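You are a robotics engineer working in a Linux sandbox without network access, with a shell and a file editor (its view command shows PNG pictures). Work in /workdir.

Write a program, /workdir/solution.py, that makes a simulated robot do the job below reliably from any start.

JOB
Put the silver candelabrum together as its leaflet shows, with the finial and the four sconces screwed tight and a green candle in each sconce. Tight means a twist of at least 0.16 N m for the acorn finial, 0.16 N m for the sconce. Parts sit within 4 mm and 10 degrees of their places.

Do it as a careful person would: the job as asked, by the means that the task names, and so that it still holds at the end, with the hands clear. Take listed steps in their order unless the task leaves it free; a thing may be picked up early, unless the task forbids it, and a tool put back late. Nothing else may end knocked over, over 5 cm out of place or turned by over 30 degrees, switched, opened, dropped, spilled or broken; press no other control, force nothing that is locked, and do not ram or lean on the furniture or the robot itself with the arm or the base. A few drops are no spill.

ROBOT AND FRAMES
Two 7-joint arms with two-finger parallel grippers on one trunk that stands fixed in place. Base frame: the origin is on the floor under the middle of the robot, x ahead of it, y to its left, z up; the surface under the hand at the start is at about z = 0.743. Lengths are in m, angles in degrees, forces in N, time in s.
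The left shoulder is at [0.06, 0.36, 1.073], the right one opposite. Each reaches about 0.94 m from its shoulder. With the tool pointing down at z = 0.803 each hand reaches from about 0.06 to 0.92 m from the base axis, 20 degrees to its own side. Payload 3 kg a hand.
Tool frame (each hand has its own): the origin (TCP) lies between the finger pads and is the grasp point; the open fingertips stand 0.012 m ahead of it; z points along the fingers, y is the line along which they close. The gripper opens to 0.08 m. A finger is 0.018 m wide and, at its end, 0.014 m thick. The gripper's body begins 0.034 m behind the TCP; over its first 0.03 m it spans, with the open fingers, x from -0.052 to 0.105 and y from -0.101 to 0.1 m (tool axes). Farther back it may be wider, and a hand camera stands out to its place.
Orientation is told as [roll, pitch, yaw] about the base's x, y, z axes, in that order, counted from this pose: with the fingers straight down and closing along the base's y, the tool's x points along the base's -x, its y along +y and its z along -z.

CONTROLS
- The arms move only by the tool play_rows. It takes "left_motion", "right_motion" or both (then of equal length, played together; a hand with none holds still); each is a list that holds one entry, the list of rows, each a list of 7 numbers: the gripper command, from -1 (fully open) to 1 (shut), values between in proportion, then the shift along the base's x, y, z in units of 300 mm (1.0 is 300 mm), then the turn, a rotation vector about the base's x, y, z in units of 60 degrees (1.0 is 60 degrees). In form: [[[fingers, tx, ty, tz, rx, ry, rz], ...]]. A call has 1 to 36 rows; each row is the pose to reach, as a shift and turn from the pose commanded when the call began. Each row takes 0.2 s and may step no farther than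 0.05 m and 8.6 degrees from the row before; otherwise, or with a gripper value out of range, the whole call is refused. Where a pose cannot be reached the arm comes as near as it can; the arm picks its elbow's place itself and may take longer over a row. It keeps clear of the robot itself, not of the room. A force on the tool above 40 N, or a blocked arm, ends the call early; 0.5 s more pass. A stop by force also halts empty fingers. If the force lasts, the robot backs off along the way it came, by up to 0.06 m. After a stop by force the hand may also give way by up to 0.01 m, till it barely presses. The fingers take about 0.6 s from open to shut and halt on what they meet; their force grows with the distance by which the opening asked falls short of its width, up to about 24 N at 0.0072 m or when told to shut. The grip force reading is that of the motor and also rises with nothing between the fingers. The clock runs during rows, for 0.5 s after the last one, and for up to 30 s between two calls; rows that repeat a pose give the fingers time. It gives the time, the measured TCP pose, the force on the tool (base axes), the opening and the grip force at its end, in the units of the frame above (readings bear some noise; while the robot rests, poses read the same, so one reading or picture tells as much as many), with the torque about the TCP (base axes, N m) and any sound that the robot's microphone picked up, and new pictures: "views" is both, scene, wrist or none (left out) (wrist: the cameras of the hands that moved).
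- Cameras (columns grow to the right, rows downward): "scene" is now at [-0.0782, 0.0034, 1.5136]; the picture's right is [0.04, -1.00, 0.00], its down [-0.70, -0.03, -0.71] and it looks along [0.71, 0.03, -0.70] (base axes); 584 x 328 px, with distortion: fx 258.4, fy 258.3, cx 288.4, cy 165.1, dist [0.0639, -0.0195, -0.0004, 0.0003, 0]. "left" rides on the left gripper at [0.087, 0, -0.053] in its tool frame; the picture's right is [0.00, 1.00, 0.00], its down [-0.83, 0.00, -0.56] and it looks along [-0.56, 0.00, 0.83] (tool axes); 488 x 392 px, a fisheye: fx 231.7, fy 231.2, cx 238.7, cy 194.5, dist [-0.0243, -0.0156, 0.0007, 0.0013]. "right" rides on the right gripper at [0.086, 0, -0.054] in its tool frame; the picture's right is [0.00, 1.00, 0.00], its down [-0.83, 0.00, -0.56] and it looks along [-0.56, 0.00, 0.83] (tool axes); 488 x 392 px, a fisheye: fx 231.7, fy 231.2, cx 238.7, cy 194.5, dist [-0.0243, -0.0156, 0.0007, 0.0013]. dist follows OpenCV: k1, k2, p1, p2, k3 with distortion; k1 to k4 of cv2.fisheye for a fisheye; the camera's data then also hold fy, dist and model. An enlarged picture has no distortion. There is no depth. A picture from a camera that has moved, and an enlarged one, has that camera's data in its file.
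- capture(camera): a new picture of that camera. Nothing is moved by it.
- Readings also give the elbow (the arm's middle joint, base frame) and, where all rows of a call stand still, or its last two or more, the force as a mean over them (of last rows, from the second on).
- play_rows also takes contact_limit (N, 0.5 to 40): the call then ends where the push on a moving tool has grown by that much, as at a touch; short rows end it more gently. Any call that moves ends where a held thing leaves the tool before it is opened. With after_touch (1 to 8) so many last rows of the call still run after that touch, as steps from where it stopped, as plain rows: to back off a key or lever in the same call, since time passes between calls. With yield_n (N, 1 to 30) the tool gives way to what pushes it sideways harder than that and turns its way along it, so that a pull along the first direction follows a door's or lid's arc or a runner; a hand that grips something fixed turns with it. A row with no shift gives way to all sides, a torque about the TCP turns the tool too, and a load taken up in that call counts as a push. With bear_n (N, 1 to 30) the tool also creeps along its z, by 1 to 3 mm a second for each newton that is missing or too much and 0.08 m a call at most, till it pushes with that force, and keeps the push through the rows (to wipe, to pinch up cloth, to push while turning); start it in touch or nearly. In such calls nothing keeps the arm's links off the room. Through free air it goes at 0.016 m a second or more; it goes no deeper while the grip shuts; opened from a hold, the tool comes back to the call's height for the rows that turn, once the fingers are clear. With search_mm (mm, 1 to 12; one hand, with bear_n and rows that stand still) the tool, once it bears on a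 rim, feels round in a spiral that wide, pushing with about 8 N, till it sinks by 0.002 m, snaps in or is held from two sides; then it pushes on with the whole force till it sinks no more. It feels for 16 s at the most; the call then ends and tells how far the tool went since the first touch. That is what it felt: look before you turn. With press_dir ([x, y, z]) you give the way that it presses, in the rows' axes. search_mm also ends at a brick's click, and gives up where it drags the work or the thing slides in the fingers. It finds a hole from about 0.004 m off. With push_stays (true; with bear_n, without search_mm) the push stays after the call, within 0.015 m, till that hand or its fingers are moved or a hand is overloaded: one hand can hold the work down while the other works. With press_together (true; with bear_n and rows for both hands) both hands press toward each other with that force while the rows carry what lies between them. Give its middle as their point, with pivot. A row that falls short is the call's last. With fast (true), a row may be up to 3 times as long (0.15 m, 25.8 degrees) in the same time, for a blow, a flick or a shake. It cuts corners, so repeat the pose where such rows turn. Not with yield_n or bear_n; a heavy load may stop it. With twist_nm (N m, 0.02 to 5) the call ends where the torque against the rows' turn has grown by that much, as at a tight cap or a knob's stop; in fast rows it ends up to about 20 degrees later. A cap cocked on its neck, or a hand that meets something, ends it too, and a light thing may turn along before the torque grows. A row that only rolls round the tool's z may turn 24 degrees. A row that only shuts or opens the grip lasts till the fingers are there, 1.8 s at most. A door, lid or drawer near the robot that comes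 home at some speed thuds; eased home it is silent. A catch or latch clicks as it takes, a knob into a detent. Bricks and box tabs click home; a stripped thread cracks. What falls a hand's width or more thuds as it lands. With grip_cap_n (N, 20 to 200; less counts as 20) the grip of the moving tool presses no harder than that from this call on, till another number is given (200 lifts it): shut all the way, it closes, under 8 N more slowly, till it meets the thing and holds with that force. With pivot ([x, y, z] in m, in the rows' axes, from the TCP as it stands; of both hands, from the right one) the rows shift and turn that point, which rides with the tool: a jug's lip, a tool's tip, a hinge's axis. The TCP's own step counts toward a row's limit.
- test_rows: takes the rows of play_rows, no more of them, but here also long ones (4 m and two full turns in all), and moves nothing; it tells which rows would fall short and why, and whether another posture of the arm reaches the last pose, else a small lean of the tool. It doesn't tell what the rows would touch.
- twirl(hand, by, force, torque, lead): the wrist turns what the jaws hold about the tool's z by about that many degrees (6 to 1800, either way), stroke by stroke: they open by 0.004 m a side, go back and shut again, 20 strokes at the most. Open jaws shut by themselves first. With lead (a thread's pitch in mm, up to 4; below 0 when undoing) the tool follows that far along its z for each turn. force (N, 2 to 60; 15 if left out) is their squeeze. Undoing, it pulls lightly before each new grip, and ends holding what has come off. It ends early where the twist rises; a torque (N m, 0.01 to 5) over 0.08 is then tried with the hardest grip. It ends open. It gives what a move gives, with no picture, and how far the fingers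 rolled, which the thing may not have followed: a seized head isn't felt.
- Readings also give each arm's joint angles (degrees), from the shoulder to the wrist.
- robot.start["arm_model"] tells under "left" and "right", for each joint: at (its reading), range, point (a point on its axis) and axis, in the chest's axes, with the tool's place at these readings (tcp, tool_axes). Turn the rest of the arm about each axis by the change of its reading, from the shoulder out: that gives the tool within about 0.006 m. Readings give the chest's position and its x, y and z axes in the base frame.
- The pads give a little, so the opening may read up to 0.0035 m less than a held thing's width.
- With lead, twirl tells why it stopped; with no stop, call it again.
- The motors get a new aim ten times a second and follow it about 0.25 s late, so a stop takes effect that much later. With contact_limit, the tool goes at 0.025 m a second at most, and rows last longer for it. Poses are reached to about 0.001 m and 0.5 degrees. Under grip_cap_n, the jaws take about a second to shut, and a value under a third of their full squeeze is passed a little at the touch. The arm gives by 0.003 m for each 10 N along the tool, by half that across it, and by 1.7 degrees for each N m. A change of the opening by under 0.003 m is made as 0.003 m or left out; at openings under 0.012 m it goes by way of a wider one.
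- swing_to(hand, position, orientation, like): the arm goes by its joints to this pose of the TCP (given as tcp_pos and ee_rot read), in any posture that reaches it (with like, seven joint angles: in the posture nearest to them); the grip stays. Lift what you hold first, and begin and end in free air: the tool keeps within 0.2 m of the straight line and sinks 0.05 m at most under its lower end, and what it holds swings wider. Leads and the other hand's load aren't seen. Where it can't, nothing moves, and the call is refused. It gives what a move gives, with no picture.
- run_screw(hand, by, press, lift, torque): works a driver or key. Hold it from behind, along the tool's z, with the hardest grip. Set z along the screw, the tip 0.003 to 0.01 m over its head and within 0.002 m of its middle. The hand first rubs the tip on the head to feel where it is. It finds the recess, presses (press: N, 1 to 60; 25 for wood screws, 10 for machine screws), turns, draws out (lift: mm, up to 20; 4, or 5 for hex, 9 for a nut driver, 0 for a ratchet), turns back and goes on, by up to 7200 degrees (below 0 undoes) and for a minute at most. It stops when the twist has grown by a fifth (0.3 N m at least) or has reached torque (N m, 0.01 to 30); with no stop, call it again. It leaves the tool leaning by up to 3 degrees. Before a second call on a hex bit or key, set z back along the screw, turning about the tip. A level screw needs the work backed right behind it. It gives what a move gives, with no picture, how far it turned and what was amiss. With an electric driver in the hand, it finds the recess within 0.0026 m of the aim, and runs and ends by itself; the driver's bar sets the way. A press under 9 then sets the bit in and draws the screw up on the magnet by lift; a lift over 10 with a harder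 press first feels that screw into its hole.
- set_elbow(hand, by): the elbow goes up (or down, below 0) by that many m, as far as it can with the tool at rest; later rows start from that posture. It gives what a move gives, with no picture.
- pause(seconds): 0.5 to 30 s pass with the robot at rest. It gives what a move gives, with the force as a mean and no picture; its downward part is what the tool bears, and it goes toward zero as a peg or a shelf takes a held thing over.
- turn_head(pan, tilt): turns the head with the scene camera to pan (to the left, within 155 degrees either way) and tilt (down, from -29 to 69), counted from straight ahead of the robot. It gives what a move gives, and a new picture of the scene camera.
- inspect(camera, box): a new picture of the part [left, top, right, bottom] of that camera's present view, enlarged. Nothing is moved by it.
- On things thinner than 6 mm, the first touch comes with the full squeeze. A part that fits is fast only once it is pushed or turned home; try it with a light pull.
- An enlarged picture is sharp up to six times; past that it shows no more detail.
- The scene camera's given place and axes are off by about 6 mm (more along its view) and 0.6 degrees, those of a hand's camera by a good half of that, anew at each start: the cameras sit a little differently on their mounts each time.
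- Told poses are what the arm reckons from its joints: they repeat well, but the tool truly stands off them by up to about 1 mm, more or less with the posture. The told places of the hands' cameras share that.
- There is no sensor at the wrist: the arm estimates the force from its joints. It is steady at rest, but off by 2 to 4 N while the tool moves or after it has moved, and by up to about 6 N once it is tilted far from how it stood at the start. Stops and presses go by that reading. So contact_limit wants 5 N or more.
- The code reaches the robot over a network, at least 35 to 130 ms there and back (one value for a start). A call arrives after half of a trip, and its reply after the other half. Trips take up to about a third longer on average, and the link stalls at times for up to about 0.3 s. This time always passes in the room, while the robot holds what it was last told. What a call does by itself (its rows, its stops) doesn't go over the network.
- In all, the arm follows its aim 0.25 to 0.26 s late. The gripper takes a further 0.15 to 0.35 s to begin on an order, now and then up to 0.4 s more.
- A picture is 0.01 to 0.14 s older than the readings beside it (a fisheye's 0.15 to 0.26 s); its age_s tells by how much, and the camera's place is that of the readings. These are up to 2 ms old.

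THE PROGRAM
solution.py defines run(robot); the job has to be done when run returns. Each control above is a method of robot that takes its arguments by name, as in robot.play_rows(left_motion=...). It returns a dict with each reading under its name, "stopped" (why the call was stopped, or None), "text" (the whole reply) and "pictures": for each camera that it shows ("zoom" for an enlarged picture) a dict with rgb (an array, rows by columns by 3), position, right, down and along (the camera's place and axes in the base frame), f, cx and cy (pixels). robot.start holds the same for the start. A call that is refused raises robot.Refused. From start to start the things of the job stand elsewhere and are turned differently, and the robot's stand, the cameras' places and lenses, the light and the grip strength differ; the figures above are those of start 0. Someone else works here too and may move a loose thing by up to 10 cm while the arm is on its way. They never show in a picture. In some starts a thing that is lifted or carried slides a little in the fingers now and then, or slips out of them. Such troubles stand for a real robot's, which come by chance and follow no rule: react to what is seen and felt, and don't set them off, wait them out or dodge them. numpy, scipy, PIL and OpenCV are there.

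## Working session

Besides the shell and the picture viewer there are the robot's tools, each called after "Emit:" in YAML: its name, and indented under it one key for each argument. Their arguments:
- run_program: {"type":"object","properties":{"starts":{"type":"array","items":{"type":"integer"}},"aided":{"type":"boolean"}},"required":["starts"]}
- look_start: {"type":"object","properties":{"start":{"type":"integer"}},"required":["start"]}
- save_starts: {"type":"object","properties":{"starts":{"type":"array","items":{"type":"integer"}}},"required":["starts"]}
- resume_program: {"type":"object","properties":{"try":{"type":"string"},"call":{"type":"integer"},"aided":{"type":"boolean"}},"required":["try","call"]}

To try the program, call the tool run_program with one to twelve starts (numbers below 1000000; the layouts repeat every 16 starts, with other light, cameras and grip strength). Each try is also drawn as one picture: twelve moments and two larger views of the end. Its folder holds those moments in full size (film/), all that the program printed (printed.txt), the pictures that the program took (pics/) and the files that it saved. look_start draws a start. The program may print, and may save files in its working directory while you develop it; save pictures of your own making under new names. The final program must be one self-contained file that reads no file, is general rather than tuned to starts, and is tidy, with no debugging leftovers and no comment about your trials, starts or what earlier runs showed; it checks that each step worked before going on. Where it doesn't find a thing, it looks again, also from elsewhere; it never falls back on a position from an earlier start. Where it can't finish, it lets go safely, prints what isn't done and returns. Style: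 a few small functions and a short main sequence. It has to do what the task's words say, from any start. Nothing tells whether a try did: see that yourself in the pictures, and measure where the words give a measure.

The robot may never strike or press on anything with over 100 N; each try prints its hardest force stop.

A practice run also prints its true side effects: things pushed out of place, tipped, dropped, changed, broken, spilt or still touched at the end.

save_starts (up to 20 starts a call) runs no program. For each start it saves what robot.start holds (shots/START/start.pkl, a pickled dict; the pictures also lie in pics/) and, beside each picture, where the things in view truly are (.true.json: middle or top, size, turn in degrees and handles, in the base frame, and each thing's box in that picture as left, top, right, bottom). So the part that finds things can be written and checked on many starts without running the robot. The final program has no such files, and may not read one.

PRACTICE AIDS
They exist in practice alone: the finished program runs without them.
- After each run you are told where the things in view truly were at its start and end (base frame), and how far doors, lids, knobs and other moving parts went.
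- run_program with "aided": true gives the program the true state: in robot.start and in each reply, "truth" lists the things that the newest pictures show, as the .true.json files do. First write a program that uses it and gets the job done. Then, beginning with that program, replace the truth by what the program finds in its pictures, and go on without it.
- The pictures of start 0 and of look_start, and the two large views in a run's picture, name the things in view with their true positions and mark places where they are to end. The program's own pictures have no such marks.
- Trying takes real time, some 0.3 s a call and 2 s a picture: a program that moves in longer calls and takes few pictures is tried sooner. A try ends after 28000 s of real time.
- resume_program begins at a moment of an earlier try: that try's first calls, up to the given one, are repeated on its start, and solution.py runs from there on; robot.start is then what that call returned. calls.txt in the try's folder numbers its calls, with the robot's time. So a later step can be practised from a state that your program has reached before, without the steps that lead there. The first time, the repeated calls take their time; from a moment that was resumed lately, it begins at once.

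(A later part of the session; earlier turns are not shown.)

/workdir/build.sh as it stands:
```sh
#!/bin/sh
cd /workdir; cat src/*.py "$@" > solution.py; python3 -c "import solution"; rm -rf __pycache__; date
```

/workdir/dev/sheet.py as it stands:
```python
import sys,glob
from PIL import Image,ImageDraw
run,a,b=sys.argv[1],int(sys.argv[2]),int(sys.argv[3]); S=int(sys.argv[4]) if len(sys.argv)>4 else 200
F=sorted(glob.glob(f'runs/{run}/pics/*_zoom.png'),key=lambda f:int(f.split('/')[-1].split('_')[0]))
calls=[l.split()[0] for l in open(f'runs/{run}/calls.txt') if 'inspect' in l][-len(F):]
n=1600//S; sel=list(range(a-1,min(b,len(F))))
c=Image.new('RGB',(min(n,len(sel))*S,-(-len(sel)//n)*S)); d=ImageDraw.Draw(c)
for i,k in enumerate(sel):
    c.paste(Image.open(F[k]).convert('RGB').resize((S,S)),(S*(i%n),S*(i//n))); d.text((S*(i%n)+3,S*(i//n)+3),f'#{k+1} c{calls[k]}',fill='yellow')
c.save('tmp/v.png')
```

Emit:
run_program:
  starts: [402,307,406,315]
  aided: true

```text
start 402: the program ran to its end; ended at 1131 s after 579 calls; force stops 0; side effects: none; picture: runs/063_start402/film.png
truly, at the start (base frame, m): candelabrum foot middle [0.759, 0.094, 0.802], turned -75.0 degrees; baluster stem middle [0.636, 0.208, 0.767], turned -94.0 degrees; four-armed branch middle [0.813, 0.285, 0.754], turned -102.0 degrees; drip pan middle [0.654, -0.04, 0.737], turned -88.0 degrees; green candle middle [0.625, -0.182, 0.787], turned -94.0 degrees; drip pan middle [0.611, 0.092, 0.737], turned -124.0 degrees; green candle middle [0.685, -0.186, 0.787], turned -94.0 degrees; drip pan middle [0.729, -0.043, 0.737], turned -91.0 degrees; green candle middle [0.745, -0.19, 0.787], turned -94.0 degrees; drip pan middle [0.831, -0.029, 0.737], turned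 -120.0 degrees; green candle middle [0.804, -0.194, 0.787], turned -94.0 degrees; acorn finial middle [0.589, 0.296, 0.751], turned -114.0 degrees; sconce middle [0.605, -0.099, 0.751], turned -108.0 degrees; sconce middle [0.651, 0.02, 0.751], turned -111.0 degrees; sconce middle [0.733, -0.112, 0.751], turned -108.0 degrees; sconce middle [0.923, -0.138, 0.751], turned -120.0 degrees
truly, at the end (base frame, m): candelabrum foot middle [0.653, -0.464, 0.802], turned -105.0 degrees; baluster stem middle [0.653, -0.464, 0.797], turned -166.0 degrees; four-armed branch middle [0.654, -0.464, 0.854], turned 164.0 degrees; drip pan middle [0.58, -0.506, 0.873], turned -120.0 degrees; green candle middle [0.625, -0.182, 0.787], turned -94.0 degrees; drip pan middle [0.728, -0.423, 0.873], turned -124.0 degrees; green candle middle [0.685, -0.186, 0.787], turned -94.0 degrees; drip pan middle [0.695, -0.538, 0.873], turned -86.0 degrees; green candle middle [0.745, -0.19, 0.787], turned -94.0 degrees; drip pan middle [0.831, -0.029, 0.737], turned -120.0 degrees; green candle middle [0.804, -0.194, 0.787], turned -94.0 degrees; acorn finial middle [0.589, 0.296, 0.751], turned -114.0 degrees; sconce middle [0.605, -0.099, 0.751], turned -108.0 degrees; sconce middle [0.632, 0.086, 0.751], turned -103.0 degrees; sconce middle [0.733, -0.112, 0.751], turned -108.0 degrees; sconce middle [0.923, -0.138, 0.751], turned -120.0 degrees
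Setback: the pan is not seen where it is expected
Setback: the pan does not stay in its place
Setback: the pan does not stay in its place

start 307: the program ran to its end; ended at 902 s after 434 calls; force stops 0; side effects: none; picture: runs/063_start307/film.png
truly, at the start (base frame, m): candelabrum foot middle [0.764, 0.022, 0.811], turned -86.0 degrees; baluster stem middle [0.662, 0.17, 0.776], turned -93.0 degrees; four-armed branch middle [0.846, 0.205, 0.763], turned -85.0 degrees; drip pan middle [0.633, -0.084, 0.746], turned -96.0 degrees; green candle middle [0.638, -0.24, 0.796], turned -97.0 degrees; drip pan middle [0.705, -0.1, 0.746], turned -94.0 degrees; green candle middle [0.698, -0.247, 0.796], turned -97.0 degrees; drip pan middle [0.784, -0.097, 0.746], turned -122.0 degrees; green candle middle [0.757, -0.255, 0.796], turned -97.0 degrees; drip pan middle [0.877, -0.082, 0.746], turned -106.0 degrees; green candle middle [0.817, -0.263, 0.796], turned -97.0 degrees; acorn finial middle [0.678, 0.274, 0.76], turned -108.0 degrees; sconce middle [0.558, -0.115, 0.76], turned -73.0 degrees; sconce middle [0.66, -0.159, 0.76], turned -68.0 degrees; sconce middle [0.772, -0.178, 0.76], turned -89.0 degrees; sconce middle [0.874, -0.183, 0.76], turned -94.0 degrees
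truly, at the end (base frame, m): candelabrum foot middle [0.592, -0.543, 0.811], turned -111.0 degrees; baluster stem middle [0.591, -0.542, 0.806], turned -126.0 degrees; four-armed branch middle [0.592, -0.542, 0.863], turned 157.0 degrees; drip pan middle [0.625, -0.622, 0.882], turned 100.0 degrees; green candle middle [0.638, -0.24, 0.796], turned -97.0 degrees; drip pan middle [0.672, -0.51, 0.882], turned 143.0 degrees; green candle middle [0.698, -0.247, 0.796], turned -97.0 degrees; drip pan middle [0.501, -0.778, 0.746], turned 150.0 degrees; green candle middle [0.757, -0.255, 0.796], turned -97.0 degrees; drip pan middle [0.514, -0.575, 0.882], turned 126.0 degrees; green candle middle [0.817, -0.263, 0.796], turned -97.0 degrees; acorn finial middle [0.678, 0.274, 0.76], turned -108.0 degrees; sconce middle [0.558, -0.115, 0.76], turned -73.0 degrees; sconce middle [0.66, -0.159, 0.76], turned -68.0 degrees; sconce middle [0.772, -0.178, 0.76], turned -89.0 degrees; sconce middle [0.874, -0.183, 0.76], turned -94.0 degrees
Setback: the stem has slipped
Setback: the pan has slipped

start 406: the program ran to its end; ended at 768 s after 372 calls; force stops 0; side effects: none; picture: runs/063_start406/film.png
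truly, at the start (base frame, m): candelabrum foot middle [0.734, 0.031, 0.813], turned -78.0 degrees; baluster stem middle [0.702, 0.193, 0.778], turned -98.0 degrees; four-armed branch middle [0.836, 0.225, 0.765], turned -80.0 degrees; drip pan middle [0.643, -0.099, 0.748], turned -66.0 degrees; green candle middle [0.645, -0.228, 0.798], turned -96.0 degrees; drip pan middle [0.716, -0.102, 0.748], turned -92.0 degrees; green candle middle [0.705, -0.235, 0.798], turned -96.0 degrees; drip pan middle [0.787, -0.102, 0.748], turned -84.0 degrees; green candle middle [0.764, -0.242, 0.798], turned -96.0 degrees; drip pan middle [0.873, -0.033, 0.748], turned -77.0 degrees; green candle middle [0.824, -0.249, 0.798], turned -96.0 degrees; acorn finial middle [0.647, 0.272, 0.762], turned -84.0 degrees; sconce middle [0.57, -0.102, 0.762], turned -75.0 degrees; sconce middle [0.685, -0.168, 0.762], turned -85.0 degrees; sconce middle [0.809, -0.168, 0.762], turned -95.0 degrees; sconce middle [0.92, -0.193, 0.762], turned -82.0 degrees
truly, at the end (base frame, m): candelabrum foot middle [0.617, -0.522, 0.813], turned -109.0 degrees; baluster stem middle [0.617, -0.522, 0.808], turned -176.0 degrees; four-armed branch middle [0.617, -0.521, 0.865], turned -109.0 degrees; drip pan middle [0.694, -0.485, 0.884], turned -88.0 degrees; green candle middle [0.645, -0.228, 0.798], turned -96.0 degrees; drip pan middle [0.654, -0.599, 0.884], turned 26.0 degrees; green candle middle [0.705, -0.235, 0.798], turned -96.0 degrees; drip pan middle [0.541, -0.559, 0.884], turned -137.0 degrees; green candle middle [0.764, -0.242, 0.798], turned -96.0 degrees; drip pan middle [0.873, -0.033, 0.748], turned -77.0 degrees; green candle middle [0.824, -0.249, 0.798], turned -96.0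 degrees; acorn finial middle [0.647, 0.272, 0.762], turned -84.0 degrees; sconce middle [0.57, -0.102, 0.762], turned -75.0 degrees; sconce middle [0.685, -0.168, 0.762], turned -85.0 degrees; sconce middle [0.809, -0.168, 0.762], turned -95.0 degrees; sconce middle [0.92, -0.193, 0.762], turned -82.0 degrees

start 315: the program ran to its end; ended at 717 s after 363 calls; force stops 0; side effects: none; picture: runs/063_start315/film.png
truly, at the start (base frame, m): candelabrum foot middle [0.776, -0.011, 0.808], turned -101.0 degrees; baluster stem middle [0.589, 0.034, 0.773], turned -73.0 degrees; four-armed branch middle [0.837, 0.168, 0.76], turned -99.0 degrees; drip pan middle [0.635, -0.05, 0.743], turned -96.0 degrees; green candle middle [0.64, -0.275, 0.793], turned -95.0 degrees; drip pan middle [0.688, -0.132, 0.743], turned -84.0 degrees; green candle middle [0.7, -0.281, 0.793], turned -95.0 degrees; drip pan middle [0.775, -0.132, 0.743], turned -130.0 degrees; green candle middle [0.76, -0.287, 0.793], turned -95.0 degrees; drip pan middle [0.895, -0.104, 0.743], turned -73.0 degrees; green candle middle [0.819, -0.292, 0.793], turned -95.0 degrees; acorn finial middle [0.716, 0.107, 0.757], turned -102.0 degrees; sconce middle [0.547, -0.175, 0.757], turned -93.0 degrees; sconce middle [0.676, -0.194, 0.757], turned -71.0 degrees; sconce middle [0.762, -0.211, 0.757], turned -117.0 degrees; sconce middle [0.858, -0.213, 0.757], turned -113.0 degrees
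truly, at the end (base frame, m): candelabrum foot middle [0.597, -0.552, 0.808], turned -146.0 degrees; baluster stem middle [0.597, -0.552, 0.803], turned -130.0 degrees; four-armed branch middle [0.597, -0.552, 0.86], turned 124.0 degrees; drip pan middle [0.68, -0.569, 0.879], turned 36.0 degrees; green candle middle [0.64, -0.275, 0.793], turned -95.0 degrees; drip pan middle [0.514, -0.535, 0.879], turned -113.0 degrees; green candle middle [0.7, -0.281, 0.793], turned -95.0 degrees; drip pan middle [0.581, -0.635, 0.879], turned 113.0 degrees; green candle middle [0.76, -0.287, 0.793], turned -95.0 degrees; drip pan middle [0.895, -0.104, 0.743], turned -73.0 degrees; green candle middle [0.819, -0.292, 0.793], turned -95.0 degrees; acorn finial middle [0.716, 0.107, 0.757], turned -102.0 degrees; sconce middle [0.547, -0.175, 0.757], turned -93.0 degrees; sconce middle [0.676, -0.194, 0.757], turned -71.0 degrees; sconce middle [0.762, -0.211, 0.757], turned -117.0 degrees; sconce middle [0.858, -0.213, 0.757], turned -113.0 degrees
Setback: the fingers missed the pan
```

```bash
cd /workdir && cp tmp/solution_056.py solution.py; for r in runs/063*; do echo == $r; grep "STOP\|STOOD\|OVERT\|MISHAP\|MOUNTED\|SWING" $r/trace.txt | cut -c1-150; done
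```

```text
== runs/063_start307
[44 102s]   STOP play_rows stopped in row 15 (right hand): the force on the tool changed by as much as was asked; the commanded pose now lies on the r
[61 134s] MISHAP the stem has slipped
[67 141s]   STOP play_rows stopped in row 5 (left hand): the force on the tool changed by as much as was asked; the commanded pose now lies on the row
[116 253s]   STOP play_rows stopped in row 23 (right hand): the force on the tool changed by as much as was asked; the commanded pose now lies on the 
[166 351s]   STOP play_rows stopped in row 25 (right hand): the force on the tool changed by as much as was asked; the commanded pose now lies on the 
[187 397s]   STOP play_rows ng left the tool; the commanded pose is now the measured one [-0.5, -2.0, -2.1] [4.0, -0.5, 2.5]
[187 397s] MISHAP the pan has slipped
[219 484s] OVERTURNED [ 0.565 -0.341  0.742] []
[247 545s] STOOD [ 0.744 -0.064  0.742] [([0.633, -0.084, 0.746], 0), ([0.742, -0.06, 0.746], 0)]
[270 587s] MOUNTED True
[289 623s] OVERTURNED [ 0.609 -0.032  0.742] [([0.61, -0.032, 0.746], 180)]
[317 677s] STOOD [ 0.625 -0.021  0.742] [([0.624, -0.017, 0.746], 0)]
[342 723s] MOUNTED True
[380 799s] OVERTURNED [0.592 0.009 0.742] [([0.591, 0.013, 0.746], 180)]
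[407 854s] STOOD [ 0.544 -0.339  0.742] [([0.548, -0.34, 0.746], 0)]
[431 897s] MOUNTED True
== runs/063_start315
[72 159s]   STOP play_rows stopped in row 23 (right hand): the force on the tool changed by as much as was asked; the commanded pose now lies on the r
[149 305s] OVERTURNED [ 0.587 -0.077  0.738] []
[176 357s] STOOD [ 0.591 -0.068  0.738] [([0.59, -0.063, 0.743], 0), ([0.688, -0.132, 0.743], 0)]
[201 402s] MOUNTED True
[222 442s] OVERTURNED [ 0.582 -0.073  0.738] []
[242 481s] MISHAP the fingers missed the pan
[282 565s] MOUNTED True
[309 619s] OVERTURNED [ 0.733 -0.038  0.738] [([0.736, -0.036, 0.743], 180)]
[336 669s] STOOD [ 0.592 -0.089  0.738] [([0.592, -0.085, 0.743], 0)]
[359 711s] MOUNTED True
== runs/063_start402
[170 355s] OVERTURNED [ 0.6   -0.671  0.732] [([0.603, -0.675, 0.737], 180)]
[199 421s] STOOD [ 0.649 -0.831  0.732] [([0.651, -0.828, 0.737], 0)]
[222 468s] MOUNTED True
[242 507s] OVERTURNED [0.614 0.112 0.732] [([0.614, 0.111, 0.737], 180)]
[271 573s] STOOD [ 0.585 -0.659  0.732] [([0.57, -0.659, 0.737], 0)]
[283 594s] MISHAP the pan is not seen where it is expected
[321 669s] MOUNTED True
[396 792s] MISHAP the pan does not stay in its place
[470 921s] MISHAP the pan does not stay in its place
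[519 1018s] OVERTURNED [0.582 0.142 0.732] [([0.58, 0.139, 0.737], 180)]
[550 1084s] STOOD [ 0.573 -0.635  0.732] [([0.574, -0.642, 0.737], 0)]
[576 1126s] MOUNTED True
== runs/063_start406
[45 109s]   STOP play_rows stopped in row 13 (right hand): the force on the tool changed by as much as was asked; the commanded pose now lies on the r
[90 203s]   STOP play_rows stopped in row 24 (right hand): the force on the tool changed by as much as was asked; the commanded pose now lies on the r
[138 298s]   STOP play_rows stopped in row 25 (right hand): the force on the tool changed by as much as was asked; the commanded pose now lies on the 
[165 353s] OVERTURNED [ 0.539 -0.726  0.743] [([0.54, -0.731, 0.748], 180)]
[195 419s] STOOD [ 0.608 -0.009  0.743] [([0.608, -0.005, 0.748], 0)]
[219 463s] MOUNTED True
[238 501s] OVERTURNED [ 0.626 -0.013  0.743] [([0.625, -0.014, 0.748], 180)]
[265 555s] STOOD [ 0.608 -0.006  0.743] [([0.607, -0.002, 0.748], 0)]
[290 602s] MOUNTED True
[312 650s] OVERTURNED [ 0.537 -0.704  0.743] [([0.539, -0.709, 0.748], 180)]
[341 715s] STOOD [ 0.606 -0.003  0.743] [([0.603, 0.003, 0.748], 0)]
[369 763s] MOUNTED True
```

```bash
cd /workdir && awk -F'[][ ]' '$2>=321 && $2<=520' runs/063_start402/trace.txt | cut -c1-170 | head -90; echo; awk -F'[][ ]' '$2>=201 && $2<=310' runs/063_start315/trace.txt | cut -c1-170
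```

```text
[321 669s]   #47 pan 0.68 d [ 0.2  0.3 -0.4] 0.0 err [ 0.4  1.1 -0.1] tilt 0
[321 669s] SEATED pan True 0.68
[321 669s] MOUNTED True
[325 678s]   #48 sconce 0.78 d [ 0.1 -0.6  0. ] 0.0 err [-0.7  1.3  0.2] tilt 0
[325 678s] PICK right sconce [0.65  0.021 0.76 ] y50 t0
[331 688s] SPOT [0.632 0.087 0.732]
[345 714s]   #49 lying pan 0.39 d [-1.8 -0.6  0. ] 0.0 err [-1.5  1.7  0.2] tilt 0
[351 724s]   #50 lying pan 0.36 d [  0.2  -1.2 -10. ] 180.0 err [0.5 1.1 0.2] tilt 0
[356 730s]   #51 lying pan 0.77 d [  2.1  -0.3 -10. ] 180.0 err [0.6 1.4 0.2] tilt 0
[361 738s]   #52 lying pan 0.41 d [-2.2  0.3  0. ] 0.0 err [-1.6  1.7  0.2] tilt 0
[366 747s]   #53 lying pan 0.34 d [ -0.2  -0.6 -10. ] 180.0 err [0.4 0.8 0.2] tilt 0
[371 753s]   #54 lying pan 0.76 d [  2.2  -0.4 -10. ] 180.0 err [0.6 1.4 0.2] tilt 0
[376 761s]   #55 lying pan 0.40 d [-2.1  0.4  0. ] 0.0 err [-1.5  1.7  0.2] tilt 0
[381 770s]   #56 lying pan 0.34 d [ -0.2  -0.3 -10. ] 180.0 err [0.4 1.1 0.2] tilt 0
[386 776s]   #57 lying pan 0.76 d [  2.1  -0.5 -10. ] 180.0 err [0.6 1.3 0.2] tilt 0
[391 784s]   #58 lying pan 0.40 d [-2.2  0.4  0. ] 0.0 err [-1.6  1.7  0.2] tilt 0
[396 792s]   #59 lying pan 0.36 d [ -0.4  -0.2 -10. ] 180.0 err [0.2 1.1 0.2] tilt 0
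[396 792s] MISHAP the pan does not stay in its place
[409 811s] SURVEY 0.7322 [0.732] 16 pa[ 0.83  -0.027] pa[ 0.654 -0.038] sc[ 0.605 -0.097] sc[ 0.733 -0.111] sc[0.631 0.088] sc[ 0.922 -0.136] ca[ 0.804 -0.193] ca[ 0.745 
[415 838s]   #64 lying pan 0.40 d [-2.1 -0.4  0. ] 0.0 err [-1.8  1.7  0.2] tilt 0
[420 846s]   #65 lying pan 0.34 d [  0.1  -0.8 -10. ] 180.0 err [0.4 1.2 0.2] tilt 0
[425 853s]   #66 lying pan 0.77 d [  2.4  -0.3 -10. ] 180.0 err [0.7 1.4 0.2] tilt 0
[430 861s]   #67 lying pan 0.40 d [-2.2  0.3  0. ] 0.0 err [-1.5  1.7  0.2] tilt 0
[435 869s]   #68 lying pan 0.34 d [ -0.3  -0.4 -10. ] 180.0 err [0.4 1.  0.2] tilt 0
[440 876s]   #69 lying pan 0.77 d [  2.   -0.2 -10. ] 180.0 err [0.4 1.5 0.2] tilt 0
[445 884s]   #70 lying pan 0.40 d [-1.9  0.3  0. ] 0.0 err [-1.5  1.8  0.2] tilt 0
[450 892s]   #71 lying pan 0.34 d [ -0.2  -0.4 -10. ] 180.0 err [0.3 1.1 0.2] tilt 0
[455 898s]   #72 lying pan 0.77 d [  2.   -0.4 -10. ] 180.0 err [0.6 1.4 0.2] tilt 0
[460 906s]   #73 lying pan 0.40 d [-2.1  0.3  0. ] 0.0 err [-1.5  1.7  0.2] tilt 0
[465 915s]   #74 lying pan 0.36 d [ -0.1  -0.6 -10. ] 180.0 err [0.4 0.9 0.2] tilt 0
[470 921s]   #75 lying pan 0.77 d [  2.1  -0.5 -10. ] 180.0 err [0.6 1.2 0.2] tilt 0
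[470 921s] MISHAP the pan does not stay in its place
[483 940s] SURVEY 0.7322 [0.732] 16 pa[ 0.654 -0.038] pa[ 0.83  -0.028] sc[ 0.733 -0.111] sc[0.631 0.088] sc[ 0.605 -0.098] sc[ 0.922 -0.136] ca[ 0.804 -0.193] ca[ 0.744 
[488 964s]   #80 lying pan 0.41 d [-2.  -0.1  0. ] 0.0 err [-1.7  1.9  0.2] tilt 0
[494 973s]   #81 lying pan 0.36 d [ -0.  -1. -10.] 180.0 err [0.2 1.  0.2] tilt 0
[499 980s]   #82 lying pan 0.77 d [  2.3  -0.5 -10. ] 180.0 err [0.5 1.4 0.2] tilt 0
[504 988s]   #83 lying pan 0.45 d [  0.4  -0.5 -10. ] 180.0 err [0.9 1.  0.2] tilt 0
[504 988s] PICK right pan [ 0.655 -0.039  0.748] y152 t26
[510 999s] SPOT [0.582 0.142 0.732]
[519 1018s] OVERTURNED [0.582 0.142 0.732] [([0.58, 0.139, 0.737], 180)]

[201 402s]   #30 pan 0.67 d [ 0.2 -0.5 -0.4] 0.0 err [-0.3 -0.4 -0.4] tilt 0
[201 402s] SEATED pan True 0.67
[201 402s] MOUNTED True
[206 412s]   #31 lying pan 0.83 d [  0.4  -0.1 -10. ] 180.0 err [-0.7 -0.1  0. ] tilt 0
[206 412s] PICK right pan [ 0.687 -0.132  0.754] y-80 t26
[212 423s] SPOT [ 0.582 -0.073  0.738]
[222 442s] OVERTURNED [ 0.582 -0.073  0.738] []
[227 452s]   #33 lying pan 0.80 d [0.3 3.  0. ] 0.0 
[234 465s]   #34 lying pan 0.65 d [-0.2 -0.5  0. ] 0.0 
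[234 465s] PICK right pan [ 0.582 -0.071  0.754] y177 t26
[242 481s] MISHAP the fingers missed the pan
[256 501s] SURVEY 0.738 [0.738] 16 pa[ 0.775 -0.132] pa[ 0.894 -0.104] pa[ 0.554 -0.126] sc[ 0.546 -0.175] sc[ 0.761 -0.211] sc[ 0.675 -0.194] sc[ 0.856 -0.213] ca[ 0.818
[258 520s]   #39 pan 0.11 d [-1.3  1.9  2. ] 0.0 
[260 523s]   #40 pan 0.13 d [-0.8 -0.3  0.7] 0.0 
[260 523s] SEATED pan False 0.11 0.13
[264 532s]   #41 lying pan 0.86 d [  0.2  -0.9 -10. ] 180.0 
[264 532s] PICK right pan [ 0.775 -0.133  0.752] y65 t0
[274 552s]   #42 stud 0.81 d [0.4 0.2 0. ] 0.0 
[278 560s] INSERT pan [-0.1 -0.3  0.1] [-1.2, 0.8, -1.5] w 47.3
[282 565s]   #43 pan 0.67 d [ 0.5 -0.5 -0.4] 0.0 
[282 565s] SEATED pan True 0.67
[282 565s] MOUNTED True
[287 578s]   #44 lying pan 0.62 d [ 0.1 -0.1  0. ] 0.0 
[292 584s]   #45 lying pan 0.70 d [-0.1 -0.2  0. ] 0.0 
[292 584s] PICK right pan [ 0.554 -0.126  0.754] y-168 t26
[300 601s] SPOT [ 0.733 -0.038  0.738]
[309 619s] OVERTURNED [ 0.733 -0.038  0.738] [([0.736, -0.036, 0.743], 180)]
```

```bash
cd /workdir && python3 dev/sheet.py 063_start402 49 54
```

```text
(no output)
```

View /workdir/tmp/v.png

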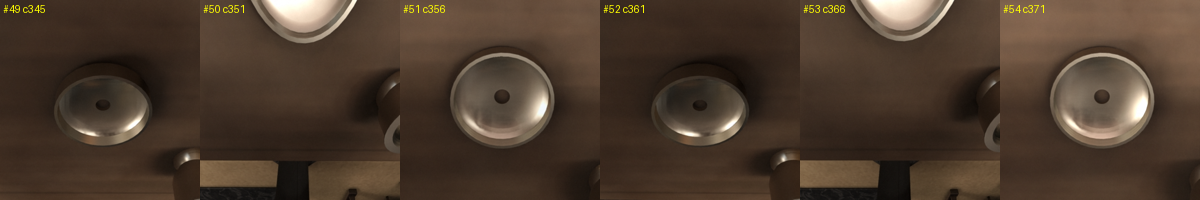

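```bash
cd /workdir && cat src/*.py | awk 'length>120'; ./build.sh; python3 dev/lint.py; wc -l solution.py; grep -n "truth\|pickle\|open(\|say(" solution.py; cp solution.py tmp/solution_064.py; rm -rf tmp/src_064; cp -r src tmp/src_064; md5sum solution.py; diff tmp/solution_056.py solution.py | grep -c '^[<>]'
```

```text
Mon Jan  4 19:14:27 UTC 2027
  nodoc require 3
  nodoc raised 2
  nodoc centre_of 2
  nodoc lies 2
  nodoc on_side 2
  nodoc turn_of 2
  nodoc yaw_of 2
  nodoc bearing 2
  nodoc wrap 2
  nodoc outline 2
  nodoc middle_of 2
  nodoc edges_in 2
unused def run
  nodoc size 2
  nodoc gape 2
  nodoc __init__ 8
  nodoc pixels 3
  nodoc misfit 4
  nodoc __init__ 9
  nodoc open 3
  nodoc __init__ 9
  nodoc loose 2
  nodoc clearance 2
  nodoc __init__ 7
long mount 22
  nodoc missing 2
  nodoc effort 2
1143 solution.py
484:    def open(self):
947:        hand.open()
1070:            hand.open()
1093:            hand.open()
1111:                hand.open()
de3b3926fa4c3a1bd2bfc30553903630  solution.py
99
```

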